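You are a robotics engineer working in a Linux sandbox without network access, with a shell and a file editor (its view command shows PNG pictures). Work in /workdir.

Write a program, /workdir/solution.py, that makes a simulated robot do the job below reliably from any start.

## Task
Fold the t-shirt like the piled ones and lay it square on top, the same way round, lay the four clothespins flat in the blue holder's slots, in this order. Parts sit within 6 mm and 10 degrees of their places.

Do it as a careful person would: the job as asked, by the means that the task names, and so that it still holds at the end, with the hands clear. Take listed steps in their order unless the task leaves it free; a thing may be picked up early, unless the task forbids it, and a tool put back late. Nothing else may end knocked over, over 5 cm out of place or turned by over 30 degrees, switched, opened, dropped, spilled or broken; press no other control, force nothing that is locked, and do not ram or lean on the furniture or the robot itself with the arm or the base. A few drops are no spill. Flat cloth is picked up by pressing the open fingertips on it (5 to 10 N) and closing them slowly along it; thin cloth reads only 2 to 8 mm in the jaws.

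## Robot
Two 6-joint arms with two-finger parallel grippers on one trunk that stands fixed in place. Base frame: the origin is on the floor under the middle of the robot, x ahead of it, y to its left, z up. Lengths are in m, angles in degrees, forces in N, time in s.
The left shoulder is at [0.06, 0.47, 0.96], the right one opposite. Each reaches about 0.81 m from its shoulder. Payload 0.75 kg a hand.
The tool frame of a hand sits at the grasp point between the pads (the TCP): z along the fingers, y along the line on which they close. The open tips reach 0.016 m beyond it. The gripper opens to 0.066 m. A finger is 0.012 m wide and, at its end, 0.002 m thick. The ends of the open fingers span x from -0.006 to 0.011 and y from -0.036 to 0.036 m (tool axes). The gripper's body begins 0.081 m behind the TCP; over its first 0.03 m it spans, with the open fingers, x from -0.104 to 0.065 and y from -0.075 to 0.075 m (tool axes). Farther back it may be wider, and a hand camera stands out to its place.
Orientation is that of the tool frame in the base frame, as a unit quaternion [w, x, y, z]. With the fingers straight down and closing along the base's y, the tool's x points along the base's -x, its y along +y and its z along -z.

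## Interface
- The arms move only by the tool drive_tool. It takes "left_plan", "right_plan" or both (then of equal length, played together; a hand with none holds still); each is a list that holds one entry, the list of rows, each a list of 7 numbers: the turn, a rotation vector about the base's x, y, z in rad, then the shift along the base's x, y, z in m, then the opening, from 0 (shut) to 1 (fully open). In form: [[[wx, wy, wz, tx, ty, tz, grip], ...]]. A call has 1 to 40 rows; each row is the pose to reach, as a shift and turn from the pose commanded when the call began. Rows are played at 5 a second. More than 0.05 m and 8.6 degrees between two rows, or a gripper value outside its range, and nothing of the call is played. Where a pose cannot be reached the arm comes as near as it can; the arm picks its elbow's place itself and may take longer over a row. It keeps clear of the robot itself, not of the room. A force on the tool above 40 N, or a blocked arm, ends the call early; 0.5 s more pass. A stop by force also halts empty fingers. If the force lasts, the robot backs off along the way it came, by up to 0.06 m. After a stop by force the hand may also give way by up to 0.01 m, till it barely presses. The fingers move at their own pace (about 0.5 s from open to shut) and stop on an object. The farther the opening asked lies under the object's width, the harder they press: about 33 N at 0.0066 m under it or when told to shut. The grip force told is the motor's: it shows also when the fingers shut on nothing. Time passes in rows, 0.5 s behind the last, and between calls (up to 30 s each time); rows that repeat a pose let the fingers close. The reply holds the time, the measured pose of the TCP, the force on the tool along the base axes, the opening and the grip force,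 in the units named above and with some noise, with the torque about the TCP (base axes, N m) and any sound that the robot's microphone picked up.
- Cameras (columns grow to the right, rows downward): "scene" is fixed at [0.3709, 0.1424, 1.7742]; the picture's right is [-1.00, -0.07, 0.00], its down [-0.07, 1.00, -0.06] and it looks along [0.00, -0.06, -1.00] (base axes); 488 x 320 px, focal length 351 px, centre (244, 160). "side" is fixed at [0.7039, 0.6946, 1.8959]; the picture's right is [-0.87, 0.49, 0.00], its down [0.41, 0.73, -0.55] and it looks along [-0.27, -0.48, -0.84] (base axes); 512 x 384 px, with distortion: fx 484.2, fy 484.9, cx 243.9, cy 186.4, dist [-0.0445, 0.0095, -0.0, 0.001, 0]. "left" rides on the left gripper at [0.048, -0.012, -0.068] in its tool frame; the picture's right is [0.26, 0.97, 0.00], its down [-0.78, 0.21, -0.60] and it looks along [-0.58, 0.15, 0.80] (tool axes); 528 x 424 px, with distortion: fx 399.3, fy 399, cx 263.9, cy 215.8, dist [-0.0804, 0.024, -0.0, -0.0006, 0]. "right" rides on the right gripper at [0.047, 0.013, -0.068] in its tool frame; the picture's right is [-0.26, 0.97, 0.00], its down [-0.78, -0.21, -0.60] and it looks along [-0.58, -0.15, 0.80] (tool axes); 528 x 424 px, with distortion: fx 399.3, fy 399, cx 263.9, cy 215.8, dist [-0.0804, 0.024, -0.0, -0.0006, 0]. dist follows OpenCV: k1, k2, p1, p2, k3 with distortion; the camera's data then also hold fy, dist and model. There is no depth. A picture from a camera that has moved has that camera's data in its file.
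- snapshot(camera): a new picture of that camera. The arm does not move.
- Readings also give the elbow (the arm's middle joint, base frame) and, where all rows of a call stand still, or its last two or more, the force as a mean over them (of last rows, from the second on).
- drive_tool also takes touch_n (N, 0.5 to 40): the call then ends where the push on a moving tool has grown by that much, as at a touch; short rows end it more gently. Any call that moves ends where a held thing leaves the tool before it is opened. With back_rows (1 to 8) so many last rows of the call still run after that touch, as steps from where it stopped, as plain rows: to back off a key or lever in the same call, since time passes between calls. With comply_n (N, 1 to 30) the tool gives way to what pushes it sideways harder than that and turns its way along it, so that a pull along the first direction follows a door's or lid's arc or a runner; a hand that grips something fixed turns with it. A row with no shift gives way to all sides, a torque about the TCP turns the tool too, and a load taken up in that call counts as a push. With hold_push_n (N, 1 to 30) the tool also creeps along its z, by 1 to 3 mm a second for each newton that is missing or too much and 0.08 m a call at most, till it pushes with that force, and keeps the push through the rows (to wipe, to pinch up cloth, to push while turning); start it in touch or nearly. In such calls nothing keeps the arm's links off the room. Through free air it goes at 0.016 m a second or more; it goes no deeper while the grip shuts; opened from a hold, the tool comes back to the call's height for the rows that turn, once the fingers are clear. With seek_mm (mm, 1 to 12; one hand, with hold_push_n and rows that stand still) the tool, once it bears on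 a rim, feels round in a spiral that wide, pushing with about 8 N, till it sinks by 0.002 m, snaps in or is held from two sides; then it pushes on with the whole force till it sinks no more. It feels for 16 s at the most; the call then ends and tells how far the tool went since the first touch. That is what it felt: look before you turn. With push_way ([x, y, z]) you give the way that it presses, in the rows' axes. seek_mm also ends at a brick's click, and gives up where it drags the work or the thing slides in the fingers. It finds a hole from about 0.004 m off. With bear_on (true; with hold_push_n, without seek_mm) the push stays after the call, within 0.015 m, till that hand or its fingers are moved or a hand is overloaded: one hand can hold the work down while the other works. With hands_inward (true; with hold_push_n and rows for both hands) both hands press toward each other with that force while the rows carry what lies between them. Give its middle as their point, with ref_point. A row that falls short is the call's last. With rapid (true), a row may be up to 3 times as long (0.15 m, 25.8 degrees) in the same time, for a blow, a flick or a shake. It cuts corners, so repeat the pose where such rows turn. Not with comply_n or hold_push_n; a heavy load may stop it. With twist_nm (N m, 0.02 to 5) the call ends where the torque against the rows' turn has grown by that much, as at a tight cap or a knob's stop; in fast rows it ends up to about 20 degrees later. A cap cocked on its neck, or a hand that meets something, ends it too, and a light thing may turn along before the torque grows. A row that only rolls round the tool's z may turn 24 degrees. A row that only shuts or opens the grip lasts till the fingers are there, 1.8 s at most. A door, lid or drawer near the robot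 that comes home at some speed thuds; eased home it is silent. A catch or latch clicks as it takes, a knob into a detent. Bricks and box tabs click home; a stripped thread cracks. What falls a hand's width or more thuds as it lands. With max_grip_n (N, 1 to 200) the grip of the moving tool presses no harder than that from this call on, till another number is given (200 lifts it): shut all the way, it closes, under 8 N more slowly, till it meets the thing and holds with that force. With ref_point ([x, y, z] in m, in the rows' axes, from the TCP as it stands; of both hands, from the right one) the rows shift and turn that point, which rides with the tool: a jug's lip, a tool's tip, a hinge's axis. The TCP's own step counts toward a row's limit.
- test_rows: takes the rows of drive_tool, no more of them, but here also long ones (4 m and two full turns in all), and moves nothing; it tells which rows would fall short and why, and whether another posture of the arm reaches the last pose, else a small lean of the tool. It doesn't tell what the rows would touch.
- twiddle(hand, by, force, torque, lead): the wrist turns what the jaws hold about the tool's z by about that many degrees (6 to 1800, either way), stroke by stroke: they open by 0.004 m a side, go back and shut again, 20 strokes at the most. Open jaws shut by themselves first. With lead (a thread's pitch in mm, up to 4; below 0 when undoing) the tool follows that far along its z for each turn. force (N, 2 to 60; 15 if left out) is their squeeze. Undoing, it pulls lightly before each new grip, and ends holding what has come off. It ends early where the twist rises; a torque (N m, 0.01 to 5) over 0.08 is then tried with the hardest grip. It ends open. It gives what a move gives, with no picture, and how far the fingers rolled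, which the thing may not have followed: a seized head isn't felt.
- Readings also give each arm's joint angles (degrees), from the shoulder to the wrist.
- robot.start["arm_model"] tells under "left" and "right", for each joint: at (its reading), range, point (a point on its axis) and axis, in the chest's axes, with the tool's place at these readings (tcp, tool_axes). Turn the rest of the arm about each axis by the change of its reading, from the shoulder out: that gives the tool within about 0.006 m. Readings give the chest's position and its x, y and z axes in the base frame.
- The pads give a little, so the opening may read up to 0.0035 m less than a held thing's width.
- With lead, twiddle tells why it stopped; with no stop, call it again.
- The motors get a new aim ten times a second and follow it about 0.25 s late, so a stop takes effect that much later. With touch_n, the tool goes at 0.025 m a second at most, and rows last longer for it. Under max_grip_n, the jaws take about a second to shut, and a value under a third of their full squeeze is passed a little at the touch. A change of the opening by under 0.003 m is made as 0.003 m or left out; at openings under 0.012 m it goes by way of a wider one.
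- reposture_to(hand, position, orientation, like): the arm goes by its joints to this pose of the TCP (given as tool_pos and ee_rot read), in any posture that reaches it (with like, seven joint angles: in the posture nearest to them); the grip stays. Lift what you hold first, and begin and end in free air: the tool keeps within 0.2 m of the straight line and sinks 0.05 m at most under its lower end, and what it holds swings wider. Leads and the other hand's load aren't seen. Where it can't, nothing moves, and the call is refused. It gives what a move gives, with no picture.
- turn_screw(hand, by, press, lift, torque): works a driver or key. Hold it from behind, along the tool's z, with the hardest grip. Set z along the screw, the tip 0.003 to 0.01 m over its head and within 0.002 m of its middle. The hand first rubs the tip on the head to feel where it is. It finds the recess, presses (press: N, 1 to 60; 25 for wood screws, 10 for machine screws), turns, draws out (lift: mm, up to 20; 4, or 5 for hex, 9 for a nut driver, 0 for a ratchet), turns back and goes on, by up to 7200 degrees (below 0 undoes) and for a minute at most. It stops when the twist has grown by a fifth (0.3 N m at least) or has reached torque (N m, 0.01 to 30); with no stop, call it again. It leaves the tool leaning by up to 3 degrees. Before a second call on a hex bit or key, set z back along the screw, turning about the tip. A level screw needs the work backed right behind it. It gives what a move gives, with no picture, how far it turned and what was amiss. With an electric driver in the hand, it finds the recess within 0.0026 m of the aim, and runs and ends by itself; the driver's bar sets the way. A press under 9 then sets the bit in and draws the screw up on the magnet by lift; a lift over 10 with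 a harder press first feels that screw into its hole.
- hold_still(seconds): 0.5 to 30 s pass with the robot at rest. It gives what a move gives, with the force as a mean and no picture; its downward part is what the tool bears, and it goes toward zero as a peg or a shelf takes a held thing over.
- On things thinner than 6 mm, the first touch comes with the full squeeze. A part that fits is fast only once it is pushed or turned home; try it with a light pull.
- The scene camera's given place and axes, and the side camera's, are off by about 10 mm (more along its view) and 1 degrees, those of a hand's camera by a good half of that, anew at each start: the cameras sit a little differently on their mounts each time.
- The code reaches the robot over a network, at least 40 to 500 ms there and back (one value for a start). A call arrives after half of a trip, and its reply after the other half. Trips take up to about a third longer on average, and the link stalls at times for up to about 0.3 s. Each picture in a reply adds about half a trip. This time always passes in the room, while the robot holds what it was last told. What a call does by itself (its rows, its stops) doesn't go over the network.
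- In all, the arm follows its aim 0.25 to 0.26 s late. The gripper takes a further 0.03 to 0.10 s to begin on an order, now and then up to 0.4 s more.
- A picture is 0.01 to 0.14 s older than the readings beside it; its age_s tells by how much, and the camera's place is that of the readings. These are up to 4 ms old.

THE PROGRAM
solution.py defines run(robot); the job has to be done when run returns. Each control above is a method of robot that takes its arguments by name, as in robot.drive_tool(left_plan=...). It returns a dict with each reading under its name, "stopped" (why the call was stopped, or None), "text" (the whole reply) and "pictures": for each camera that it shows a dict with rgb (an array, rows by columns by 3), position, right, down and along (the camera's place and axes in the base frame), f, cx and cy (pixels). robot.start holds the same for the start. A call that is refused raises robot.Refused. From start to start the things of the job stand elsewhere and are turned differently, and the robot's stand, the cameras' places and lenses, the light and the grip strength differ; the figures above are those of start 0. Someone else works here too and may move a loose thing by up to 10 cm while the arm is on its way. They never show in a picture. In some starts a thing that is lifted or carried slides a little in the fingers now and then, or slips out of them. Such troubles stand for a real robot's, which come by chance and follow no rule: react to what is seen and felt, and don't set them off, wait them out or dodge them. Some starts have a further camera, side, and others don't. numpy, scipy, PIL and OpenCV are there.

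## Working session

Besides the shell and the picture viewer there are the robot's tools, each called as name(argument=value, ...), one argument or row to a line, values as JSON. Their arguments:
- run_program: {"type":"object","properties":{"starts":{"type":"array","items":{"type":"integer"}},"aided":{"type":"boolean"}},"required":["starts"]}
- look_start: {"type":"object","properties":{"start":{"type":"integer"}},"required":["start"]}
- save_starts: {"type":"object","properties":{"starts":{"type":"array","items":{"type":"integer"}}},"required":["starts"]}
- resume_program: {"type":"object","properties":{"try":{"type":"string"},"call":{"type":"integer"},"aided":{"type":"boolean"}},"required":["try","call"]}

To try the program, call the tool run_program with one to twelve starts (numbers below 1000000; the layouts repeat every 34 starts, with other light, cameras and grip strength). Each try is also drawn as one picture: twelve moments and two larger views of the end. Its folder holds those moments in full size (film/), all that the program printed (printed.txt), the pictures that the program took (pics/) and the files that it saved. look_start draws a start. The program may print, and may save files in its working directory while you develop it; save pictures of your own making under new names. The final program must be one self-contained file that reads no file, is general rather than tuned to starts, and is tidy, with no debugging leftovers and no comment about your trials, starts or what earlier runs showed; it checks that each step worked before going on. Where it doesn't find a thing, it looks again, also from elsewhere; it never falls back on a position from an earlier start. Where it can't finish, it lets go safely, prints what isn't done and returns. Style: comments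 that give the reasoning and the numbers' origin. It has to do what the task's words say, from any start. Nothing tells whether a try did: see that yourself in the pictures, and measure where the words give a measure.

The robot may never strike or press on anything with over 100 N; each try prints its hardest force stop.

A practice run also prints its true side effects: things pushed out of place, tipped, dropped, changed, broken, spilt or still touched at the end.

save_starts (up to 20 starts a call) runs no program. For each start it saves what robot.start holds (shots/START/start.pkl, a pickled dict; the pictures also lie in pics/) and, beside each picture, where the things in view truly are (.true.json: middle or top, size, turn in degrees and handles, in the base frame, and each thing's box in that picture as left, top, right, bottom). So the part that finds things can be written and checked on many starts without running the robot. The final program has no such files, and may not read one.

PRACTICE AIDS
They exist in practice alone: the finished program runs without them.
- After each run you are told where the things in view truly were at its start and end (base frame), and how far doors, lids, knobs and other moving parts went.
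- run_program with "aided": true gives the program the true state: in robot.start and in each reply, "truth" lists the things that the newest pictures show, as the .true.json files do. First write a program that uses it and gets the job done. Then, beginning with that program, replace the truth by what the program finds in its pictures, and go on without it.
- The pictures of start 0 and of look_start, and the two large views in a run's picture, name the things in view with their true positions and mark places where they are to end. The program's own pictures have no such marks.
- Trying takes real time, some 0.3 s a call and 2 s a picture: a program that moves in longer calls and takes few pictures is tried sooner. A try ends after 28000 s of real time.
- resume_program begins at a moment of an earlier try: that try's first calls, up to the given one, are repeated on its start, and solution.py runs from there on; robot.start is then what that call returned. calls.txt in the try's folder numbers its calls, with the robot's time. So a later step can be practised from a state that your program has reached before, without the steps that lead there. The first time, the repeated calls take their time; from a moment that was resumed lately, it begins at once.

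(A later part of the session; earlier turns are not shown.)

```bash
cd /workdir && cat dev/f7_cloth.py
```

```text
# ---------------------------------------------------------------- handling cloth

# A kind of pinch: how wide the jaws come down, how far they tilt so that the outer finger is on the
# table when the inner one is on the cloth, how thick the cloth is, and how far the hand moves in as they
# shut, so that the inner finger does not drag the top layer out.
Pinch = namedtuple("Pinch", "gap tilt thickness sweep")
EDGE_PINCH = Pinch(0.028, 6, 0.003, 0.001)         # the flat shirt's two layers
HEM_PINCH = Pinch(0.032, 8, 0.008, 0.005)          # the hem with a side folded onto it
BUNDLE_PINCH = Pinch(FULL_GAP, 14, 0.018, 0.04)    # the shoulders with sleeves and hem folded onto them
OUTSIDE = 0.008                        # the outer finger comes down this far off the cloth
TRIES = 4

# Where to pinch: a point on an edge, the heading into the cloth, the hand's yaw, the kind of pinch,
# and the hand's lean along the edge.
Grip = namedtuple("Grip", "edge inward yaw kind lean", defaults=[0])


def pressing(force):
    return {"hold_push_n": force, "push_way": [0, 0, -1]}


def holds_cloth(arm):
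    """Empty jaws read under 1 mm, two layers 2 mm and the whole bundle about 8 mm."""
    return 0.001 < arm.gap < 0.016


def pinch_pose(arm, grip):
    """The jaws across an edge. For reach they lean along it, which keeps both fingertips down."""
    spot = grip.edge + unit(grip.inward) * (grip.kind.gap / 2 - OUTSIDE)
    along, R = arm.easy_yaw(spot, grip.yaw), tool_axes(grip.yaw, grip.kind.tilt, grip.inward)
    leans = sorted(range(-40, 41), key=lambda lean: abs(lean - grip.lean))
    return arm.first_reachable([(spot, tipped(lean, along) @ R) for lean in leans])


def hover(arm, grip):
    """Come to a place from which the camera sees the edge just ahead of the fingertips."""
    spot, R = pinch_pose(arm, grip)
    arm.rise(0.07)
    arm.travel(spot - R[:, 2] * 0.1 + UP * 0.02, R, grip.kind.gap / FULL_GAP)
    arm.move([(spot - R[:, 2] * 0.07, R)])


def aimed(arm, grip):
    """A grip moved to where the hovering hand sees the edge. The bundle's edge has no one height to go by."""
    if grip.kind is BUNDLE_PINCH:
        return grip
    seen = arm.look().cloth_edge(grip.edge, grip.inward, max(grip.kind.thickness / 2, RIM))
    return grip if seen is None else grip._replace(edge=seen)


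def pinch(grips):
    """From the hover, pinch up the cloth's edge. True if every hand holds it.

    The hands shut together: one alone would drag the cloth from under the other.
    """
    kind = next(iter(grips.values())).kind
    poses = {arm: pinch_pose(arm, aimed(arm, grip)) for arm, grip in grips.items()}
    for height in (kind.thickness + 0.03, kind.thickness + 0.012, kind.thickness / 3 + 0.006):
        move({arm: [(spot + UP * height, R)] for arm, (spot, R) in poses.items()})
    shares, plans = np.array([0, 0, 0, 0.2, 0.4, 0.6, 0.8, 1, 1]), {}     # three rows to find the table, then shut
    for arm, grip in grips.items():
        way = [(arm.tip + unit(grip.inward) * kind.sweep * share, arm.axes) for share in shares]
        plans[arm] = arm.rows_for(way, arm.grip * (1 - shares))[0]
    shut = play(plans, max_grip_n=200, **pressing(6))
    for arm in grips:
        if not shut or arm.gap > 0.01:
            arm.set_gap(0)
    return all(map(holds_cloth, grips))


def take_hold(grips):
    """Pinch with each arm at its grip. True if all of them hold."""
    for _ in range(TRIES):
        for arm, grip in grips.items():
            hover(arm, grip)
        if pinch(grips):
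            return True
        for arm, grip in grips.items():
            arm.set_gap(grip.kind.gap)
    return False


def carry(arms, stations, pace=0.7):
    """Take held cloth through stations, each a list of the arms' poses. False if it slipped out."""
    for _ in range(TRIES):
        move(dict(zip(arms, zip(*stations))), pace=pace)
        if not all(map(holds_cloth, arms)):
            return False
        if all(np.linalg.norm(arm.tip - tip) < 0.006 for arm, (tip, _) in zip(arms, stations[-1])):
            break
        # The call ended early, or the arms sag: go on from the nearest station.
        at = np.argmin([np.linalg.norm(poses[0][0] - arms[0].tip) for poses in stations])
        stations = stations[min(at + 1, len(stations) - 1):]
    return True


def let_go(arms, gap, opening, leaving):
    """Open the jaws to `gap` while the hands shift by half of that along `opening`, so that one finger stays
    put. Then take the hands through the shifts in `leaving`."""
    move({arm: [arm.reaching(arm.tip + opening * (gap - arm.gap) / 2, arm.axes)] for arm in arms}, gap / FULL_GAP)
    for arm in arms:
        if arm.gap < gap - 0.005:
            arm.set_gap(gap)
    move({arm: [arm.reaching(arm.tip + shift, arm.axes) for shift in leaving] for arm in arms}, pace=0.5)


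def slide(arm, stations, thickness, push=4, step=0.024):
    """Press the open fingertips on the cloth at the first frame and take it through the others.

    The fingers grip the cloth better than the table does, so a light push is enough. Returns how far they went.
    """
    lean = next((lean for lean in range(41)
                 if all(arm.spare(at.origin, tool_axes(at.yaw, lean)) > 0.02 for at in stations)), 40)
    first, R = stations[0], tool_axes(stations[0].yaw, lean)
    arm.rise(0.1)
    arm.travel(first(0, 0, 0.1), R, 1.0)
    arm.lower(first.origin, R, [thickness + 0.03, thickness])
    arm.send([[0] * 6 + [1]] * 6, **pressing(push))
    start, way = arm.tip, []
    for a, b in zip(stations, stations[1:]):
        steps = int(max(apart(a.origin, b.origin) / step, abs(b.yaw - a.yaw) / 6)) + 1
        way += [(start + a.origin + (b.origin - a.origin) * share - first.origin,
                 tool_axes(a.yaw + (b.yaw - a.yaw) * share, lean)) for share in np.linspace(0, 1, steps + 1)[1:]]
    arm.move(way, **pressing(push))
    arm.rise(0.1)
    return arm.tip - start


# ---------------------------------------------------------------- folding the shirt

CREASE = 0.09                          # from the middle line: half the pile's width, less the fold's bulge
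HALF_WIDTH, NAPE = 0.166, np.array([0.434, 0.0])
CUFF, CUFF_YAW = np.array([0.296, 0.2325]), 32     # the middle of the left cuff's edge, and that edge's heading
HALF_FOLDED = np.array([*SHIRT[SHIRT[:, 1] < CREASE], (0.424, CREASE), (0.0, CREASE)])
STRIP = mirrored([(0.0, 0.089), (0.424, 0.093), (0.438, 0.067), (0.449, 0.054), (0.436, 0.026), (0.434, 0.0)])
APART_LEAN = 35                        # two hands that work side by side lean apart by this much
SHARES = np.linspace(0, 1, 13)[1:]

# The fold across. The hem hangs in a curve, so with the fingertips this high the nape lies this far ahead
# of them. They end short of the nape by what hangs beyond them and a finger's width.
HEM_LIFT, NAPE_AHEAD, HEM_SHORT = 0.245, 0.262, 0.055

# The flip. The fingers hold the bundle this far from its end and to either side of its middle line.
BITE, GRIP_V = 0.04, 0.07
# It lies square on the pile if the fingers lay it along this line (u, v, yaw in the pile's frame). Its fold curls
# 0.05 m ahead of them as it lands. The stiffer left arm bites 8 mm deeper than the right, so it hangs askew.
TOUCH_DOWN = (-0.167, -0.011, 3.5)
LAY_REACH = 0.745                      # from a shoulder to the pile's far corners, with the fingers leaning out


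def ramp(run, drop, floor=0.0):
    """The distances and heights along which hanging cloth is laid down, till the lower finger just clears it.

    Between a straight line and a circle's arc, the cloth neither buckles nor drags the part that lies already.
    """
    return [(run * share, floor + 0.035 + (drop - 0.035) * (1 - share ** 1.4)) for share in [0, *SHARES]]


class Folding:
    """The work on the shirt. It lies face down with its collar far; the piled ones lie face up, collars far.

    So its sides and then its hem are folded onto its back, the bundle is turned round on the table, and
    two hands flip it end over end onto the pile. Only the left arm reaches the flat shirt and only the
    right one the pile's far end, so both are slid to where the next step can reach them, and the pile
    is slid back in the end.
    """

    def __init__(self, left, right, scene):
        self.left, self.right, self.scene = left, right, scene
        self.hands, self.sides = [left, right], {left: 1, right: -1}
        self.home, self.pile_top = scene.pile, PILE_TOP
        # The strip's hem stays about where the shirt's is, on the table, but far enough from the trunk for two hands.
        self.near = max(0.335, min(scene.shirt(0, v)[0] for v in (-HALF_WIDTH, HALF_WIDTH)) - 0.01)
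        self.strip_place = Frame(self.near, max(0.155, max(self.home(u, v)[1] for u, v in PILE) + CREASE + 0.02), 0)
        # Turned 13 degrees short of a half turn, the bundle leaves the left wrist room to roll through the flip.
        self.flip_place = self.strip_place.shifted(0.12, 0, 167)

    def fold_and_lay(self):
        self.fold_side(self.scene.shirt, 1)
        shirt = self.bring_in_right_cuff(self.scene.shirt)
        self.fold_side(shirt, -1)
        bundle = self.turn_round(self.fold_hem(*self.bring_in_strip(shirt)))
        self.slide_pile(self.laying_place(), 0.02)
        self.lay_on_pile(bundle)
        self.smooth_collar()
        self.check_pile()

    def view(self, spot, distance, yaw, lean=-15):
        self.left.rise(0.1)
        return self.left.view(spot, distance, yaw, lean).without(self.scene.pile, PILE, PILE_TOP)

    def measure(self, what, frame, polygon, height, spots, **how):
        """Fit an outline near a frame to views of some spots in it; if that fails, to views from farther off.

        A fifth of the outline has to fit: a sound fit has twice that even where the pile hides a part.
        """
        middle = (polygon.min(0) + polygon.max(0)) / 2
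        for distance, turned, gate in ((0.38, -10, 0.08), (0.46, -40, 0.14)):
            pictures = [self.view(frame(*spot), distance, wrap(frame.yaw, 180) + turned) for spot in spots]
            fitted = fit_outline(pictures, "cloth", frame.shifted(*middle), polygon - middle, [height], gate=gate, **how)
            if fitted.support > 0.4 * np.ptp(polygon, axis=0).sum():
                return fitted, pictures
        raise Unfinished(f"{what} does not have the outline it should have")

    def fold_side(self, shirt, side):
        """Fold a side of the shirt (1: the left one, -1: the right) onto its back: the hem's corner, then the sleeve."""
        left, cuff = self.left, CUFF * [1, side]
        if not self.fold_corner(shirt, side, 0.02, HALF_WIDTH):
            raise Unfinished("a corner of the hem could not be pinched")
        mark(self, "corner", shirt)
        guess = shirt.shifted(-0.02, -side * 0.005)            # the corner draws the sleeve after it
        picture = self.view(guess(*cuff), 0.22, shirt.yaw + side * CUFF_YAW, 0)
        seen = fit_outline([picture], "cloth", guess.shifted(*cuff), SHIRT - cuff, [RIM], gate=0.045, reach=0.085)
        along = seen.yaw + side * CUFF_YAW
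        if not take_hold({left: Grip(seen.origin, along - side * 90, along, EDGE_PINCH)}):
            raise Unfinished("a cuff could not be pinched")
        # To its mirror image in the crease, less the 0.02 m that are in the jaws; the second sleeve lies on the first.
        end = shirt(cuff[0] + 0.005, side * (2 * CREASE - CUFF[1] + 0.02), 0.022 - 0.004 * side)
        self.lay_over(end, shirt.yaw + side * (90 - CUFF_YAW), side)
        mark(self, "cuff", shirt)
        self.tuck_side(shirt, side)

    def fold_corner(self, shirt, side, u, v):
        """Take the hem's corner from (u, v) to its mirror image in the crease. False if it could not be pinched."""
        if not take_hold({self.left: Grip(shirt(u, side * v), shirt.yaw - side * 90, shirt.yaw, EDGE_PINCH)}):
            return False
        self.lay_over(shirt(0.02, side * (2 * CREASE - HALF_WIDTH + 0.02), 0.02), shirt.yaw + side * 90, side)
        return True

    def lay_over(self, end, pointing, side):
        """Take the held edge over in an arc and let it go, the fingers pointing along the cloth that trails
        from them. The arc is a quarter as high as it is long: a higher one would drag the lower layer."""
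        left = self.left
        start, R, R_end = left.tip, left.axes, tool_axes(pointing - side * 90, 45, pointing)
        way = [(start + (end - start) * (1 - np.cos(a)) / 2 + UP * apart(start, end) / 4 * np.sin(a),
                blend(R, R_end, a / np.pi)) for a in SHARES * np.pi]
        carry([left], [[left.reaching(*pose)] for pose in way], 1.0)       # what slips out, tuck_side finds
        out = unit(pointing) * -0.025
        let_go([left], 0.015, UP * abs(left.axes[2, 1]), [out + UP * 0.009, out * 1.5 + UP * 0.07])

    def tuck_side(self, shirt, side):
        """Look at a folded side, and fold in the hem's corner or the sleeve again if it lies outside the crease."""
        for _ in range(TRIES):
            pictures = [self.view(shirt(u, side * 0.09), 0.36, shirt.yaw) for u in (0.07, 0.3)]
            corner, sleeve = (shirt.local(p.on_plane(p.rim("cloth"), TABLE + 0.006)) * [1, side] for p in pictures)
            corner = corner[(abs(corner[:, 0] - 0.05) < 0.1) & (abs(corner[:, 1] - CREASE - 0.075) < 0.053)]
            sleeve = sleeve[(abs(sleeve[:, 0] - 0.3) < 0.12) & (abs(sleeve[:, 1] - CREASE - 0.115) < 0.07)]
            mark(self, "tuck", (len(corner), len(sleeve)))
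            if len(sleeve) > 40:
                u, v = sleeve[sleeve[:, 1].argmax()]
                grip = Grip(shirt(u, side * (v - 0.004)), shirt.yaw - side * 90, shirt.yaw, EDGE_PINCH)
                if take_hold({self.left: grip}):
                    self.lay_over(shirt(u, side * (2 * CREASE - v + 0.02), 0.026), shirt.yaw + side * 90, side)
            elif len(corner) > 20:
                u, v = corner[corner[:, 1].argmax()]
                self.fold_corner(shirt, side, u + 0.008, v - 0.004)
            else:
                return

    def bring_in_right_cuff(self, shirt):
        """Slide the half-folded shirt left till its right cuff is in reach and clear of the pile."""
        def awkward(frame):
            cuff = frame(CUFF[0], -CUFF[1])
            return self.left.distance(cuff) > 0.665 or signed_distance(self.home.local([cuff]), PILE)[0] < 0.07

        shift = next((shift for shift in np.arange(0, 0.16, 0.01) if not awkward(shirt.shifted(0, shift))), 0.16)
        if shift > 0.015:
            slide(self.left, [shirt.shifted(0.22, 0.06 + v, -90) for v in (0, shift)], 0.012)
            shirt = shirt.shifted(0, shift)
        fitted, _ = self.measure("the half-folded shirt", shirt, HALF_FOLDED, RIM, [(0.07, -0.07), (0.28, -0.1)])
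        return fitted.shifted(*-(HALF_FOLDED.min(0) + HALF_FOLDED.max(0)) / 2)

    def strip_ends(self, strip):
        """Frames at the hem and at the nape of the folded strip, which may be bent."""
        whole, pictures = self.measure("the shirt with its sides folded in", strip, STRIP, 0.007, [(0.05, 0), (0.3, 0)])
        strip = whole.shifted(-STRIP[:, 0].max() / 2, 0)
        return [fit_outline(pictures, "cloth", strip.shifted(*end), STRIP - end, [0.007], gate=0.04, reach=0.17,
                            stretch=(0, stretch)) for end, stretch in ((np.zeros(2), 0.15), (NAPE, 0.05))]

    def bring_in_strip(self, strip):
        """Walk the strip to where both hands reach its hem. Returns the frames of its ends.

        Pressed at its middle it would kink. Pressed 0.12 m from an end, it swings about a point
        0.07 m from the other end, with a third of the bending. So its ends are swung in turn.
        """
        place = self.strip_place
        for _ in range(2 * TRIES):
            steps = np.ceil(abs(place.local(strip(0.22, 0))[1]) / 0.12)
            goal = between(strip, place, 1 / max(steps, 1))
            pivot = strip(0.37, 0)
            swung = frame_at(pivot, strip.yaw + wrap(heading_of(pivot - goal(0.1, 0)) - strip.yaw)).shifted(-0.37, 0)
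            slide(self.left, [at.shifted(0.12, 0, -90) for at in (strip, swung)], 0.012, 6)
            slide(self.left, [at.shifted(0.31, 0, -45) for at in (swung, goal)], 0.014, 6)
            hem, nape = self.strip_ends(goal)
            strip = frame_at(hem.origin, heading_of(nape.origin - hem.origin))
            if abs(place.local(strip(0.22, 0))[1]) < 0.025 and apart(hem.origin, place.origin) < 0.03:
                break
        return hem, nape

    def grip_end(self, end, half, kind, spread):
        """Pinch an end of the cloth, `half` to either side of its middle.

        Returns where across it each hand is to carry it: `spread` farther out, which keeps the end taut.
        """
        if not take_hold({arm: Grip(end(0, side * half), end.yaw, end.yaw - side * 90, kind, APART_LEAN)
                          for arm, side in self.sides.items()}):
            raise Unfinished("it could not be pinched with both hands")
        return {arm: end.local(arm.tip)[1] + side * spread for arm, side in self.sides.items()}

    def carry_end(self, held, stations):
        """Take a held end through stations of a frame, a distance along it and a height."""
        poses = [[arm.reaching(frame(u, held[arm], height), tool_axes(frame.yaw - side * 90, APART_LEAN))
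                  for arm, side in self.sides.items()] for frame, u, height in stations]
        if not carry(self.hands, poses):
            raise Unfinished("it slipped out of the fingers")

    def let_down(self, held, frame, way):
        """Take hanging cloth to the top of a ramp along a frame, let its swing die away, and go down the ramp."""
        stations = [(frame, *at) for at in way]
        self.carry_end(held, stations[:1])
        self.left.reading.update(self.left.robot.hold_still(seconds=1.5))
        for part in (stations[1:7], stations[7:]):
            self.carry_end(held, part)

    def wipe_off(self, frame, gap, length, rise):
        """Let a held end go by stroking on along a frame, which lays the cloth beyond the fingers flat."""
        let_go(self.hands, gap, frame.u, [frame.u * length + UP * rise, frame.u * (length + 0.005) + UP * 0.07])

    def fold_hem(self, hem, nape):
        """Fold the hem up to the collar. Returns about where the bundle then lies."""
        half = -hem.outline[0, 1] - 0.015                      # a finger's width in from the corners
        held = self.grip_end(hem, half, HEM_PINCH, 0.003)
        strip = top = frame_at(hem.origin, heading_of(nape.origin - hem.origin))
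        # Lifting the hem draws the collar in, which brings it within the right arm's reach.
        while top.origin[0] > max(0.29, self.near - 0.06) and self.right.distance(top(0.22, -half)) > 0.72:
            top = top.shifted(-0.005, 0)
        self.carry_end(held, [(between(strip, top, share), 0, 0.012 + (HEM_LIFT - 0.012) * share) for share in SHARES])
        mark(self, "top", top)
        way = ramp(NAPE_AHEAD - HEM_SHORT, HEM_LIFT)
        self.carry_end(held, [(top, *at) for at in way[1:7]])
        # The collar end swings as it is drawn in. Half way over, each hand sees the opposite shoulder.
        nape = fit_outline([arm.look() for arm in self.hands], "cloth", top.shifted(NAPE_AHEAD, 0), STRIP - NAPE,
                           [0.007], gate=0.05, reach=0.14)
        goal = nape.shifted(-NAPE_AHEAD, 0) if nape.support > 0.12 else top
        self.carry_end(held, [(between(top, goal, min(k / 4, 1)), *at) for k, at in enumerate(way[7:], 1)])
        mark(self, "down", goal)
        self.wipe_off(goal, 0.02, 0.03, -0.008)
        self.right.park()
        return goal.shifted(0.16, 0)

    def measure_bundle(self, bundle):
        spots = [(-0.04 * np.sign(np.cos(np.radians(bundle.yaw))), 0)]
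        return self.measure("the folded shirt", bundle, PILE, 0.012, spots, stretch=(0.1, 0.1))[0]

    def turn_round(self, bundle):
        """Turn the bundle on the table till its open end faces the robot. Returns its frame."""
        goal, bundle = self.flip_place, self.measure_bundle(bundle)
        for _ in range(TRIES):
            swing = wrap(goal.yaw - bundle.yaw - 90) + 90
            if abs(swing) < 12 and apart(bundle.origin, goal.origin) < 0.025:
                break
            start = frame_at(bundle.origin, -45 - swing / 2)
            swing *= 1.05                                      # the cloth slips by about this much under the fingers
            way = [start, frame_at(goal.origin, start.yaw + swing)]
            if abs(swing) > 45:        # its corners swing wide: keep them from the table's edge and from the pins
                way[1:1] = [frame_at(goal.origin + [0.02, 0.06, 0], start.yaw + swing * share) for share in (0.05, 0.95)]
            slide(self.left, way, 0.02, 8)
            bundle = self.measure_bundle(goal)
        self.left.park()
        return bundle

    def laying_place(self):
        """The place nearest the pile's own where both hands reach its far end, clear of the holder and the bundle."""
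        home = self.home
        places = home.grid(0.26, 0.01).reshape(-1, 3)
        cost = np.linalg.norm(places - home.origin, axis=1)
        for arm, side in self.sides.items():
            grips = places + home(PILE[:, 0].max() - BITE, side * GRIP_V) - home.origin
            cost += 10 * np.maximum(np.linalg.norm((grips - SHOULDER[arm.side])[:, :2], axis=1) - LAY_REACH, 0)
        for frame, polygon in ((self.scene.holder, HOLDER), (self.flip_place, PILE)):
            cost += 10 * np.maximum(0.02 - signed_distance(places[:, :2], touching(home, frame, polygon)), 0)
        return frame_at(places[cost.argmin()], home.yaw)

    def measure_pile(self):
        return self.scene.measure_pile(self.pile_top - PILE_TOP + PILE_RIM)

    def slide_pile(self, goal, within):
        """Slide the pile to a place by a press on its top, as near its middle as the arm reaches.

        Pressed hard and drawn slowly, its shirts stay together. It trails the fingers by about 0.01 m. For that
        press the soft arm has to be able to aim 0.06 m below them, or the call ends short.
        """
        right, pile = self.right, self.measure_pile()
        for margin in (0.015, 0.015, 0.025, 0.035):
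            if apart(goal.origin, pile.origin) < within:
                return
            ends = np.array([pile.origin, goal.origin + unit(heading_of(goal.origin - pile.origin)) * 0.01])
            yaw = right.away(ends.mean(0))
            beyond = max(margin - right.spare(ends + UP * (PILE_TOP - 0.06), tool_axes(yaw, 40)).min(), 0)
            went = slide(right, [frame_at(end, yaw).shifted(-beyond, 0) for end in ends], self.pile_top, 20, 0.01)
            self.scene.pile = frame_at(pile.origin + went, pile.yaw)
            pile = self.measure_pile()
        if apart(goal.origin, pile.origin) > within + 0.015:
            raise Unfinished("the pile did not follow the fingers")

    def lay_on_pile(self, bundle):
        """Take the bundle by its shoulders, hang it, and lay it face up on the pile."""
        self.right.park()
        picture = self.view(bundle(0.075, 0), 0.34, wrap(bundle.yaw, 180) - 10)
        nape = fit_outline([picture], "cloth", bundle.shifted(0.1, 0), STRIP - NAPE, [0.007], gate=0.04, reach=0.13,
                           stretch=(0, 0.05))
        shoulders, pile = nape.shifted(0, 0, 180), self.scene.pile
        drop = shoulders.local(bundle(bundle.outline[:, 0].min(), 0))[0] - BITE        # what hangs below the fingers
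        mark(self, "length", drop + BITE)
        held = self.grip_end(shoulders, GRIP_V, BUNDLE_PINCH, 0.009)
        self.carry_end(held, [(shoulders, 0.05 + 0.04 * share, 0.025 + 0.235 * share) for share in SHARES])
        # The layers sag unevenly as they are lifted. Let down once on the bare table, where they slide, they square up.
        bare, touch, way = shoulders.shifted(0.04, 0), pile.shifted(*TOUCH_DOWN), ramp(drop + 0.01, drop)
        self.let_down(held, bare, way[:10])
        self.carry_end(held, [(bare, *at) for at in way[8::-1]]
                       + [(between(bare, touch, share), 0, 0.26) for share in SHARES[2::3]])
        mark(self, "hung", pile)
        self.let_down(held, touch, ramp(drop + 0.01, drop, PILE_TOP))
        mark(self, "laid", pile)
        self.wipe_off(touch, 0.025, BITE, -0.013)
        self.pile_top = PILE_TOP + 0.018
        self.right.rise(0.16)
        self.left.park()

    def smooth_collar(self):
        """Stroke the laid shirt from its middle to its collar, which may have stayed rolled back.

        The fingertips just dip into the loose top layer. Leaning by more than 45 degrees, the gripper would too.
        """
        right, pile = self.right, self.scene.pile
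        end, R = right.first_reachable([(pile(u, 0, self.pile_top), tool_axes(right.away(pile.origin), lean))
                                        for u in (0.1, 0.09, 0.08, 0.07) for lean in range(30, 46, 5)], 0.008)
        start = pile(0.015, 0, self.pile_top + 0.006)
        right.travel(start - R[:, 2] * 0.07, R, 0.6)
        right.lower(start, R, [0.02, 0.0])
        right.move([(end, R)], pace=0.3)
        right.rise(0.16)

    def check_pile(self):
        """Nothing of the laid shirt may show more than 0.025 m outside the pile's outline, at whatever height it lies."""
        pile = self.scene.pile
        picture = self.right.view(pile(-0.02, 0, self.pile_top), 0.36, pile.yaw, -22)
        rim = picture.rim("cloth")
        outside = np.min([signed_distance(pile.local(picture.on_plane(rim, TABLE + height)), PILE)
                          for height in (0.01, PILE_TOP, self.pile_top + 0.01)], 0)
        mark(self, "out", np.sort(np.r_[np.zeros(40), outside])[-40])
        if (outside > 0.025).sum() > 40:
            raise Unfinished("a part of it lies beside the pile")

    def return_pile(self):
        """A thing is in its place within 0.05 m; the rest of that is for the measurement."""
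        if apart(self.scene.pile.origin, self.home.origin) > 0.03:
            self.slide_pile(self.home, 0.03)

    def work_areas(self):
        """Convex polygons that the cloth and the pile will sweep."""
        strip = [self.strip_place(u, v) for u in (-0.06, 0.46) for v in (-0.125, 0.2)]
        bundle = [self.flip_place(u, v) for u in (-0.12, 0.12) for v in (-0.11, 0.11)]
        way = [frame(u, v) for frame in (self.laying_place(), self.home) for u in (-0.135, 0.11) for v in (-0.1, 0.1)]
        return [hull(strip), hull(bundle), hull(way)]


def touching(pile, frame, polygon):
    """The polygon of places for the pile's middle at which it would touch another thing."""
    return hull([frame(*a) - pile(*b) + pile.origin for a in polygon for b in PILE])
```

```bash
cd /workdir && cat dev/f8_pins.py dev/f9_run.py
```

```text
# ---------------------------------------------------------------- pins

PIN_GRIP = 0.009                       # fingertips over a pin's underside: in a slot they stay 2 mm over the ribs
PIN_OPENING = 0.03                     # 7 mm to spare on either side of a pin
PIN_FORCE = 15                         # half the full squeeze: ample for a few grams, and a pin's jaws stay shut
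PIN_REACH = 0.64                       # farther from a shoulder, the fingers lean too much to take a pin squarely
ROLL = 54                              # a square bar tips over past 45 degrees; the gripper still clears the table

# How a pin lies in the hand: how far its middle is ahead of the fingertips, their lean along it,
# and whether it lay on its side.
Hold = namedtuple("Hold", "ahead lean on_side")


def clearance(pin, polygons, half=0.042):
    """How far a pin's axis stays outside all of some convex polygons."""
    points = np.array([pin(u, 0)[:2] for u in (-half, 0, half)])
    return min((signed_distance(points, polygon).min() for polygon in polygons), default=1.0)


def lies_in(slot, pin, along, across):
    """Whether a pin's middle is this near a slot's along it, and both its ends this near across it."""
    ends = slot.local([pin(-0.03, 0), pin(0.03, 0)])
    return abs(ends[:, 0].mean()) < along and abs(ends[:, 1]).max() < across


def holds_pin(arm):
    """The jaws read 13.5 to 15.5 mm on a pin's middle, and 12 mm on its nose."""
    return 0.0128 < arm.gap < 0.021


class Pins:
    """The work on the clothespins. The right arm does it; the left one brings in those that lie too far for it."""

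    def __init__(self, left, right, scene):
        self.left, self.right, self.scene = left, right, scene
        self.put_off = []              # the places of pins that have given trouble

    def off_holder(self, pin):
        return signed_distance(self.scene.holder.local([pin.origin]), HOLDER)[0]

    def on_table(self, pins):
        """Those of some pins that lie neither on the holder nor, as a part of the print may seem to, on the pile."""
        return [pin for pin in pins if self.off_holder(pin) > 0.005
                and signed_distance(self.scene.pile.local([pin.origin]), PILE)[0] > -0.01]

    def trouble(self, pin):
        """Pins near the holder go first, and those that have given trouble last."""
        return self.off_holder(pin) + sum(apart(pin.origin, other.origin) < 0.018 for other in self.put_off)

    def arm_for(self, pin):
        far = self.right.distance(pin.origin) > max(PIN_REACH, self.left.distance(pin.origin))
        return self.left if far else self.right

    def look(self, arm, place, height=0.0, aside=0.03):
        """A close picture along a frame. The camera rides `aside` of what it shows; this puts it straight above."""
        yaw = arm.easy_yaw(place.origin, place.yaw)
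        arm.rise(0.12)
        return arm.view(place(0, 0, height) - unit(yaw + 90) * aside * MIRROR[arm.side], 0.23, yaw)

    def note_loose(self, picture, near):
        """Bring the list of loose pins up to date with a picture."""
        seen = self.on_table(find_pins(picture, near, 0.14))
        self.scene.loose = seen + [pin for pin in self.scene.loose
                                   if not nearest(seen, pin.origin, 0.018) and apart(pin.origin, near) > 0.018]

    def search(self, count):
        """Look over the table till this many loose pins are known."""
        for pictures in scan(self.right, self.scene.shirt):
            self.scene.holder = find_holder(pictures) or self.scene.holder
            self.scene.loose, sure = map(self.on_table, pins_in(pictures))
            if len(sure) >= count:
                self.scene.loose = sure
                return

    def pick(self, arm, pin, height=0.0):
        """Lift the pin at or near a frame. Returns its hold, or None if it was not got."""
        for _ in range(3):
            picture = self.look(arm, pin, height)
            self.note_loose(picture, pin.origin)
            seen = nearest(find_pins(picture, pin.origin, 0.08, height), pin.origin, 0.025)
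            if not seen:
                return None
            shift, pin = apart(seen.origin, pin.origin), seen
            if shift < 0.012:
                break
        yaw = arm.easy_yaw(pin.origin, pin.yaw)
        tip, R = arm.reaching(pin(0, 0, height + PIN_GRIP), tool_axes(yaw))
        arm.move([(tip + UP * 0.05, R)], PIN_OPENING / FULL_GAP)
        # A hand that stays high has a finger on something. On the holder, that may be a pin under this one.
        if arm.lower(tip, R, [0.028, 0.014, 0.005, 0.0]) or height:
            arm.set_gap(0, max_grip_n=PIN_FORCE)
        hold = Hold((pin.origin - arm.tip) @ unit(yaw),                # sideways, the jaws centre it
                    np.degrees(np.arctan2(arm.axes[:, 2] @ unit(yaw), -arm.axes[2, 2])),
                    pin_shape(picture, pin, height)[0] < FLAT_HOLLOW / 2)
        mark(self, "shape", (picture, pin, height))
        if holds_pin(arm):
            arm.rise(0.05)
        if not holds_pin(arm):
            self.release(arm)
            self.put_off.append(pin)
            return None
        self.scene.loose = [other for other in self.scene.loose if apart(other.origin, pin.origin) > 0.018]
        return hold

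    def laying_pose(self, arm, hold, place, height):
        """The pose that puts the held pin level at a frame, with its underside this high."""
        yaw = arm.easy_yaw(place.origin, place.yaw)
        return arm.reaching(place(0, 0, height + PIN_GRIP) - unit(yaw) * hold.ahead, tool_axes(yaw, hold.lean))

    def bring(self, arm, tip, R):
        """Carry the held pin to just over a pose. False if it slipped out on the way."""
        # Carried low, a pin that slips does not bounce far; near the pile it has to go higher.
        clear = signed_distance(self.scene.pile.local(np.linspace(arm.tip, tip, 12)), PILE).min()
        level = 0.05 if clear > 0.07 else 0.13
        arm.rise(level)
        arm.travel(np.r_[tip[:2], TABLE + level], R)
        arm.lower(tip, R, [0.025, 0.015])
        return arm.gap > 0.007

    def release(self, arm):
        """Let a pin go. Low down the jaws open only as wide as a slot: wedged in one, they would lift the holder."""
        tip, R = arm.tip, arm.axes
        arm.set_gap(max(arm.gap, 0.0178))
        arm.move([(tip + UP * 0.006, R)], pace=0.1)
        arm.set_gap(max(arm.gap, 0.026))
        arm.move([(tip + UP * up, R) for up in (0.02, 0.05)], pace=0.5)

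    def put_down(self, arm, hold, place):
        tip, R = self.laying_pose(arm, hold, place, 0.002)
        if self.bring(arm, tip, R):
            arm.lower(tip, R, [0.008, 0.003, 0.0])
            self.release(arm)
            self.note_loose(self.look(arm, place), place.origin)

    def sinks(self, tip, R):
        """Lower the held pin to a pose. False if it meets a rib 7 mm higher, which pushes back with about 10 N."""
        for height in (0.01, 0.004, 0.001):
            self.right.lower(tip, R, [height])
            mark(self, "sink", (tip, height))
            if self.right.force[2] > 7:
                return False
        return True

    def put_in_slot(self, hold, slot):
        """Set the held pin on a slot's floor; dropped from over the ribs, it may stay leaning on one."""
        right = self.right
        if not self.bring(right, *self.laying_pose(right, hold, slot, SLOT_FLOOR)):
            return
        for u, v in ((0, 0), (0.003, 0), (-0.003, 0), (0, 0.003), (0, -0.003)):
            tip, R = self.laying_pose(right, hold, slot.shifted(u, v), SLOT_FLOOR)
            if u or v:
                right.move([(right.tip + UP * 0.015, R), (tip + UP * 0.024, R), (tip + UP * 0.016, R)], pace=0.5)
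            if self.sinks(tip, R):
                return self.release(right)
        self.put_by_holder(hold)

    def roll_over(self, hold):
        """Lay the held pin down a quarter turn rolled: the hand leans across it till it stands on an edge, past its
        balance, and then draws the lower finger from under it."""
        right, place = self.right, self.place_by_holder(behind=0.16)
        if not place or abs(hold.lean) > 5:            # leaning along the pin as well, the gripper would meet the table
            return self.put_by_holder(hold)
        # The pin's lowest edge is 0.012 m under the fingertips; short of the table, it would tip back over them.
        tip, upright = place(0, 0, 0.0105), tool_axes(right.easy_yaw(place.origin, place.yaw))
        R = tipped(ROLL, place.yaw + 90) @ upright
        if self.bring(right, *right.reaching(tip + UP * 0.015, upright)):
            right.lower(tip, R, [0.03, 0.012, 0.004, 0.0])
            right.set_gap(0.021)
            right.move([(tip - place.v * 0.025, R)], pace=0.2)
            right.rise(0.1)
            right.move([right.reaching(right.tip, upright)])
            self.note_loose(self.look(right, place), place.origin)

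    def free_places(self, reaching, yaws, taken):
        """Frames on the table that some arms reach, with room for a pin and the fingers beside some polygons."""
        points = self.scene.holder.grid(0.3, 0.012).reshape(-1, 3)
        places = [frame_at(point, yaw) for point in points[signed_distance(points[:, :2], self.scene.table) < 0]
                  if point[0] > 0.26 and max(arm.distance(point) for arm in reaching) < PIN_REACH - 0.01
                  for yaw in yaws]
        return [place for place in places if clearance(place, taken, 0.03) > 0.026]

    def taken(self, but=None):
        """The polygons of what stands on the table, the flat shirt apart."""
        things = [(self.scene.holder, HOLDER), (self.scene.pile, PILE)]
        return [footprint(thing) for thing in things + [(pin, PIN) for pin in self.scene.loose if pin is not but]]

    def place_by_holder(self, behind=0.0):
        """The free place nearest the holder that has room for a leaning gripper so far `behind` it, or None."""
        taken, holder = self.taken(), self.scene.holder.origin
        places = sorted(self.free_places([self.right], (-90, -60, -30, 0), taken),
                        key=lambda place: apart(place.origin, holder))
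        for place in places:
            strips = [place.shifted(0, v) for v in np.linspace(0, -behind, 6)]
            if strips[-1].origin[0] > TRUNK + 0.02 and min(clearance(strip, taken) for strip in strips) > 0.025:
                return place

    def put_by_holder(self, hold):
        """Lay the held pin on the table, to be taken again after the others."""
        place = self.place_by_holder()
        if not place:
            raise Unfinished("there is no room to lay one of them down")
        self.put_down(self.right, hold, place)
        self.put_off.append(place)

    def set_aside(self, pin, areas=(), blocked=()):
        """Move a pin within the right arm's reach, off `blocked` and as far as possible out of `areas`.

        False if there is no better place for it.
        """
        arm = self.arm_for(pin)
        place = max(self.free_places([arm, self.right], (0, 90), self.taken(but=pin) + list(blocked)), default=None,
                    key=lambda place: min(clearance(place, areas), 0.05) - apart(place.origin, pin.origin) / 20)
        if not place or arm is self.right and clearance(place, areas) < clearance(pin, areas) + 0.01:
            return False
        if arm is self.left:
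            self.right.park()
        if hold := self.pick(arm, pin):
            self.put_down(arm, hold, place)
        if arm is self.left:
            arm.park()
        return True

    def clear_away(self, areas):
        """Move the loose pins out of some areas, as far as there is room for them beside the flat shirt."""
        shirt = footprint((self.scene.shirt, SHIRT))
        for _ in range(10):
            if len(self.scene.loose) < 4:
                self.search(4)
            pins = sorted(self.scene.loose, key=lambda pin: clearance(pin, areas))
            if not any(self.set_aside(pin, areas, [shirt]) for pin in pins if clearance(pin, areas) < 0):
                return

    def check_holder(self):
        """Look at the holder. Returns its empty slots, and the pins that lie on it clearly out of any slot."""
        for _ in range(4):
            picture = self.look(self.right, self.scene.holder.shifted(0, 0, 90), SLOT_FLOOR, aside=0)
            seen = find_holder([picture])
            if not seen:
                self.search(4)
                continue
            shift, self.scene.holder = apart(seen.origin, self.scene.holder.origin), seen
            if shift < 0.012:
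                break
        else:
            raise Unfinished("the holder was not found")
        self.note_loose(picture, seen.origin)
        slots, u, v = slots_of(seen), np.linspace(-0.04, 0.04, 40)[:, None, None], np.linspace(-0.006, 0.006, 7)[:, None]
        empty = [slot for slot in slots if picture.sample(picture.kinds["wood"], slot(u, v, 0.014)).mean() < 0.1]
        return empty, [pin for pin in find_pins(picture, seen.origin, 0.11, SLOT_FLOOR)
                       if self.off_holder(pin) < 0.005 and not any(lies_in(slot, pin, 0.01, 0.009) for slot in slots)]

    def misfit(self, slot):
        """Look at a slot from straight above. Returns None if a pin lies flat in it, else where to take one out.

        A pin that is off by more than the slot's play rides on its rim. Within one picture, that shows to 0.5 mm.
        """
        picture = self.look(self.right, slot, SLOT_FLOOR)
        holder = fit_outline([picture], "holder", self.scene.holder, HOLDER, [0.001, HOLDER_TOP])
        slot = nearest(slots_of(holder), slot.origin, 1.0)
        pin = measure_pin(picture, slot, SLOT_FLOOR)
        mark(self, "slot", (picture, slot, pin))
        if not pin:
            return slot
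        hollow, width = pin_shape(picture, pin, SLOT_FLOOR)
        return None if lies_in(slot, pin, 0.0033, 0.005) and hollow > FLAT_HOLLOW and width < FLAT_WIDTH else pin

    def take_out(self, pin):
        """Move a pin from the holder to the table, where it shows how it lies."""
        if hold := self.pick(self.right, pin, SLOT_FLOOR):
            self.put_by_holder(hold)

    def fill_slots(self):
        for _ in range(16):
            empty, astray = self.check_holder()
            mark(self, "holder", (self.scene.holder, empty, astray))
            if astray:
                self.take_out(astray[0])
                continue
            if not empty:
                return
            if not self.scene.loose:
                self.search(len(empty))
            pin = min(self.scene.loose, key=self.trouble, default=None)
            if not pin or self.arm_for(pin) is self.left and self.set_aside(pin):
                continue
            hold = self.pick(self.right, pin)
            if hold and hold.on_side:
                self.roll_over(hold)
            elif hold:
                self.put_in_slot(hold, empty[0])
        raise Unfinished("not all of them are in the holder")

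    def fill_holder(self):
        misfits = []
        for _ in range(TRIES):
            for pin in misfits:
                self.take_out(pin)
            self.fill_slots()
            misfits = list(filter(None, map(self.misfit, slots_of(self.scene.holder))))
            if not misfits:
                return
        raise Unfinished("not all of them seem to lie flat in their slots")
# ---------------------------------------------------------------- the job

def stand_clear(arms):
    """Set down what the hands hold, open them and park them."""
    for arm in arms:
        if arm.gap < 0.022 and arm.tip[2] > TABLE + 0.11:
            arm.move([arm.reaching(np.r_[arm.tip[:2], TABLE + 0.09], arm.axes)], touch_n=15)
    for arm in arms:
        arm.set_gap(max(arm.gap, 0.035))
    for arm in arms:
        arm.park()


def run(robot):
    reading = dict(robot.start)
    left, right = arms = Arm(robot, "left", reading), Arm(robot, "right", reading)
    try:
        scene = Scene(right, survey_shirt(robot, left, right))
        folding, pins = Folding(left, right, scene), Pins(left, right, scene)
        pins.clear_away(folding.work_areas())
        right.park()
    except (Unfinished, robot.Refused) as reason:
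        print(f"Neither the shirt nor the clothespins are done: {reason}")
        return stand_clear(arms)
    for step, what in ((folding.fold_and_lay, "The shirt is not folded onto the pile"),
                       (folding.return_pile, "The pile is not back in its place"),
                       (pins.fill_holder, "The clothespins are not done")):
        try:
            step()
        except (Unfinished, robot.Refused) as reason:
            print(f"{what}: {reason}")
        stand_clear(arms)
```

```bash
cd /workdir && cat dev/f5_find.py dev/f6_survey.py
```

```text
# ---------------------------------------------------------------- finding things

# Lengths and widths, measured in the hand camera's pictures. A pin's and a slot's u runs along
# them, the holder's across its slots, and the pile's toward the collars.
PIN, PIN_TOP = box(0.084, 0.016), 0.016
HOLDER, HOLDER_TOP = box(0.132, 0.106), 0.013
SLOT_PITCH, SLOT_FLOOR = 0.032, 0.006       # a slot leaves a pin 3 mm of play on every side
PILE = mirrored([(-0.112, 0.0), (-0.109, 0.06), (-0.102, 0.082), (-0.09, 0.088), (0.0, 0.0915), (0.088, 0.09),
                 (0.099, 0.065), (0.109, 0.048), (0.098, 0.02), (0.096, 0.0)])
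PILE_TOP, PILE_RIM = 0.042, 0.03       # its height, and that of the upper shirt's rounded edge
WORKSPACE, WORKSPACE_HALF = Frame(0.5, 0.1, 0), 0.65       # a square that holds all the table within reach


def match_shape(inside, outside, area, step, polygon, band, yaws):
    """How well a shape fits at each cell of a map round the frame `area`, and at each yaw.

    The score is the mean of `inside` within the shape plus that of `outside` in a band round it.
    Returns a function that gives the best frame and its score, and then strikes that place out.
    """
    plain = Frame(0, 0, 0)
    cells = plain.grid(np.linalg.norm(polygon, axis=1).max() + band + step, step)
    scores = []
    for yaw in yaws:
        off = signed_distance(Frame(0, 0, yaw).local(cells.reshape(-1, 3)), polygon).reshape(len(cells), -1)
        parts = (inside, off <= 0), (outside, (off > band / 3) & (off <= band))
        scores.append(sum(cv2.filter2D(image, -1, (part / part.sum()).astype(np.float32),
                                       borderType=cv2.BORDER_CONSTANT) for image, part in parts))
    best, which = np.max(scores, 0), np.argmax(scores, 0)
    places = area.grid(len(best) // 2 * step, step)

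    def next_best():
        cell = np.unravel_index(best.argmax(), best.shape)
        frame, score = frame_at(places[cell], area.yaw + yaws[which[cell]]), float(best[cell])
        best[(abs(frame.local(places)) < abs(polygon).max(0) * 1.5).all(-1)] = -1
        return frame, score

    return next_best


def evidence(pictures, kind, points):
    """A map that is 1 where the pictures show a kind of thing, -1 on bare table and 0 where neither is seen."""
    maps = [p.sample(p.kinds[kind] * 1.0 - (p.kinds["table"] & ~p.kinds[kind]), points) for p in pictures]
    return np.sum(maps, 0) / np.maximum(np.sum(np.abs(maps), 0), 1)


def fit_outline(pictures, kind, frame, polygon, heights, gate=0.025, reach=1.0, stretch=(0.0, 0.0)):
    """Move a frame till an upright prism in it has the outline that the pictures show within `reach` of it.

    `stretch` is the share by which the prism's length and width may differ. The frame that is returned
    has the fitted `outline`, and as `support` the length of it that is seen to fit to 4 mm.
    """
    rim = np.concatenate([[p.on_plane(p.rim(kind), TABLE + h) for h in heights] for p in pictures], 1)
    rim = rim[:, np.linalg.norm(frame.local(rim[0]), axis=1) < reach]

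    def moved(x):
        fitted = frame.shifted(x[0], x[1], np.degrees(x[2]))
        fitted.outline = polygon * (1 + x[3:])
        return fitted

    def misses(fitted, rim):
        return np.min([signed_distance(fitted.local(level), fitted.outline) for level in rim], 0)

    rim = rim[:, abs(misses(moved(np.zeros(5)), rim)) < gate]
    used = rim[:, thinned(np.arange(rim.shape[1]), 250)]
    doubt = np.r_[gate, gate, 0.15, np.maximum(stretch, 1e-4)]
    fitted = moved(robust_fit(lambda x: misses(moved(x), used), doubt, (gate * 0.6, gate * 0.25, 0.003)))
    fitting = rim[0, abs(misses(fitted, rim)) < 0.004]
    fitted.support = len(np.unique((fitting // 0.005), axis=0)) * 0.004    # a line runs about 4 mm through a 5 mm cell
    return fitted


def locate(pictures, kind, polygon, height, yaws, least, step=0.006, ignored=None):
    """The frame where a shape fits the pictures best, or None if its score is under `least`.

    A shape in full view scores 2. `ignored` is the frame of a flat shirt that is left out of the search.
    """
    points = WORKSPACE.grid(WORKSPACE_HALF, step, height)
    seen = evidence(pictures, kind, points)
    if ignored:
        seen[signed_distance(ignored.local(points.reshape(-1, 3)), SHIRT).reshape(seen.shape) < 0.02] = -1
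    frame, score = match_shape(seen, -seen, WORKSPACE, step, polygon, 5 * step, yaws)()
    return frame if score > least else None


def find_shirt(pictures):
    """The flat shirt's frame, at the middle of its hem and pointing to its collar, or None."""
    middle = np.array([0.22, 0.0])
    if frame := locate(pictures, "cloth", SHIRT - middle, RIM, range(-45, 46, 5), 0.8, 0.008):
        return fit_outline(pictures, "cloth", frame, SHIRT - middle, [RIM]).shifted(*-middle)


def find_pile(pictures, shirt):
    """The pile's rough frame, which may be the wrong way round, or None."""
    return locate(pictures, "cloth", PILE, PILE_RIM, range(-90, 90, 5), 1.45, ignored=shirt)


def find_holder(pictures):
    """The holder's frame, or None."""
    if frame := locate(pictures, "holder", HOLDER, 0.008, range(-90, 90, 6), 1.1, 0.004):
        return fit_outline(pictures, "holder", frame, HOLDER, [0.001, HOLDER_TOP])


def slots_of(holder):
    return [holder.shifted(SLOT_PITCH * k, 0, 90) for k in (-1.5, -0.5, 0.5, 1.5)]


def measure_pin(picture, pin, height):
    """The middle and axis of the wood round a frame, or None unless that has a pin's size."""
    step, length = 0.0005, np.ptp(PIN[:, 0])
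    for _ in range(4):
        wood = picture.sample(picture.kinds["wood"], pin.grid(0.065, step, height + PIN_TOP / 2)) > 0.5
        line = np.linspace(-0.065, 0.065, len(wood))
        wood[:, abs(line) > 0.0155] = False
        rows = np.flatnonzero(wood.any(1))
        rows = max(np.split(rows, np.flatnonzero(np.diff(rows) * step > 0.004) + 1), key=len)
        if wood[rows].sum() * step ** 2 < 0.0006:              # half of what a pin covers
            return None
        # Seen at a slant, an end's top or foot stands out beyond its place at half height.
        ends = line[rows[[0, -1]]]
        slant = abs(ends - pin.local(picture.place)[0]) / (picture.place[2] - TABLE - height)
        ends = ends + slant * [PIN_TOP / 2, -PIN_TOP / 2]
        if ends[1] - ends[0] > length + 0.008:                 # a neighbour touches one end: go by the other
            ends = ends[0] + [0, length] if -ends[0] < ends[1] else ends[1] - [length, 0]
            rows = rows[(line[rows] > ends[0] + 0.004) & (line[rows] < ends[1] - 0.004)]
        low, high = line[wood[rows].argmax(1)], -line[wood[rows, ::-1].argmax(1)]
        # Medians over each half are not misled by the end of a neighbour.
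        back, front = (np.median(half) for half in np.array_split((low + high) / 2, 2))
        pin = pin.shifted(ends.mean(), (back + front) / 2, np.degrees(np.arctan2(front - back, length / 2)))
    straight = np.percentile(abs(low + high) / 2, 65) < 0.0025
    whole = abs(line[rows[[0, -1]]]).max() < 0.055 and len(rows) * step > length - 0.012
    return pin if straight and whole and 0.01 < np.median(high - low) < 0.029 else None


# From above, a flat pin shows the gap between its halves: 155 mm2 or more, within a width of 16.5 mm.
# One that leans on a rib shows 110 mm2 at most, within 18.5 mm or more; one on its side hardly any.
FLAT_HOLLOW, FLAT_WIDTH = 130e-6, 0.0175


def pin_shape(picture, pin, height):
    """The area of the gap between a pin's halves, and its width, as the picture shows them."""
    step = 0.0005
    wood = picture.sample(picture.kinds["wood"], pin.grid(0.05, step, height + PIN_TOP)) > 0.5
    wood = wood[:, abs(np.linspace(-0.05, 0.05, len(wood))) < 0.0152]
    rows = wood[wood.any(1)]
    width = rows.shape[1] - rows.argmax(1) - rows[:, ::-1].argmax(1)
    return (width - rows.sum(1)).sum() * step ** 2, np.median(width) * step


def find_pins(picture, near, half, height=0.0):
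    """Frames of the pins that show whole within `half` of a point, lying `height` above the table."""
    area, kinds = frame_at(near, 0), picture.kinds
    wood, clear = (picture.sample(mask, area.grid(half, 0.002, height + PIN_TOP / 2))
                   for mask in (kinds["wood"], grown(kinds["table"] | kinds["holder"], 5) & ~kinds["wood"]))
    next_best, pins = match_shape(wood, clear, area, 0.002, PIN, 0.014, range(-90, 90, 6)), []
    while (match := next_best())[1] > 1.25:
        pin = measure_pin(picture, match[0], height)
        if pin and not nearest(pins, pin.origin, 0.018):
            pins.append(pin)
    return pins
# ---------------------------------------------------------------- the survey

# Views of the flat shirt as (u, v, distance, yaw, lean). They differ widely in the wrist's three
# angles, which is what tells the joints' offsets apart.
SHIRT_VIEWS = {
    "left": [(0.2, 0, 0.42, -15, -10), (0.25, 0.1, 0.3, -60, 0), (0.1, -0.05, 0.3, -90, -20),
             (0.3, -0.17, 0.25, -20, 20), (0.28, 0.1, 0.3, 60, 0), (0.02, 0.12, 0.2, 80, -10)],
    "right": [(0.2, -0.1, 0.45, 45, 10), (0.3, -0.2, 0.3, 40, 25), (0.2, -0.1, 0.45, 80, 10),
              (0.05, -0.12, 0.3, 130, 0), (0.02, -0.16, 0.2, 50, 0)]}

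# Views that between them cover the table on the shirt's right, as (u, v, yaw).
TABLE_VIEWS = [(0.02, -0.3, 10), (0.3, -0.45, 20), (0.02, -0.48, 0), (0.2, -0.28, 40), (0.25, -0.55, -10),
               (0.05, -0.4, 90), (0.15, -0.55, 90), (0.2, -0.4, -40), (0.1, -0.12, 60), (-0.08, -0.36, 45)]


def sight_shirt(robot, left):
    """The flat shirt's rough frame from the fixed camera, if need be with the left hand's."""
    pictures = [Picture(robot.snapshot(camera="scene")["pictures"]["scene"])]
    spots = [[0.45, 0.3, TABLE], [0.5, 0.0, TABLE], [0.65, 0.45, TABLE]]
    while not (shirt := find_shirt(pictures)):
        if not spots:
            raise Unfinished("no flat shirt found")
        pictures.append(left.view(np.array(spots.pop(0)), 0.45, -30, 0))
    return shirt


def survey_shirt(robot, left, right):
    """Find the flat shirt and calibrate both arms on it. Returns its frame.

    A good fit leaves about 0.002 rad in each picture. If one is far off, all are taken once more.
    """
    right.park()
    left.park()
    for judged_by in (np.max, np.median):
        shirt, pictures = sight_shirt(robot, left), []
        for arm in (right, left):
            pictures += [arm.view(shirt(u, v), *how) for u, v, *how in SHIRT_VIEWS[arm.side]]
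            arm.park()
        shirt, misses = calibrate([left, right], pictures, shirt)
        if judged_by(misses) < 0.009:
            return shirt
    raise Unfinished("the shirt's outline does not fit the pictures")


def scan(right, shirt):
    """Look at the table from one place after another. Yields all pictures so far after each."""
    pictures = []
    for u, v, yaw in TABLE_VIEWS:
        right.rise(0.14)
        pictures.append(right.view(shirt(u, v), 0.4, yaw, -8))
        yield pictures


def pins_in(pictures):
    """All pins that the pictures show, each as the newest picture has it, and those of them that are sure.

    What only looks like a pin, such as the shirt's reflection in the floor, shifts from view to view.
    """
    pins = []
    for picture in pictures[::-1]:
        if not hasattr(picture, "pins"):
            picture.pins = find_pins(picture, picture.on_plane([[264, 170]], TABLE)[0], 0.32)
        pins += [pin for pin in picture.pins if not nearest(pins, pin.origin, 0.018)]
    return pins, [pin for pin in pins if sum(bool(nearest(p.pins, pin.origin, 0.012)) for p in pictures) > 1]


class Scene:
    """Where the things were last seen: the flat shirt, the pile, the holder and the pins outside it."""

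    def __init__(self, right, shirt):
        self.right, self.shirt, self.pile = right, shirt, None
        for pictures in scan(right, shirt):
            self.pile = self.pile or find_pile(pictures, shirt)
            self.holder, (self.loose, sure) = find_holder(pictures), pins_in(pictures)
            if self.pile and self.holder and len(sure) >= 4:
                self.loose = sure
                break
        if not self.pile or not self.holder:
            raise Unfinished("the pile or the holder was not found")
        self.measure_pile()
        # Whatever lies between things that stand on the table is table too.
        self.table = footprint((shirt, SHIRT), (self.holder, HOLDER), (self.pile, PILE), *((pin, PIN) for pin in sure))

    def measure_pile(self, rim=PILE_RIM):
        """Fit the pile's frame to two views of it. The edges that face away from the camera show best.

        A sound fit holds along 0.4 m or more. Under 0.3 m, the pile is sought all round its last place.
        """
        for _ in range(3):
            last = self.pile
            self.right.rise(0.16)
            pictures = [self.right.view(last(-0.04, 0, PILE_TOP), 0.36, last.yaw + yaw, -20) for yaw in (0, 75)]
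            self.pile = fit_outline(pictures, "cloth", last, PILE, [rim], gate=0.04)
            if self.pile.support > 0.3:
                return self.pile
            self.pile = max((fit_outline(pictures, "cloth", last.shifted(u, v), PILE, [rim], gate=0.04)
                             for u in (-0.07, 0, 0.07) for v in (-0.07, 0, 0.07)), key=lambda fitted: fitted.support)
        raise Unfinished("the pile does not have the outline it should have")
```

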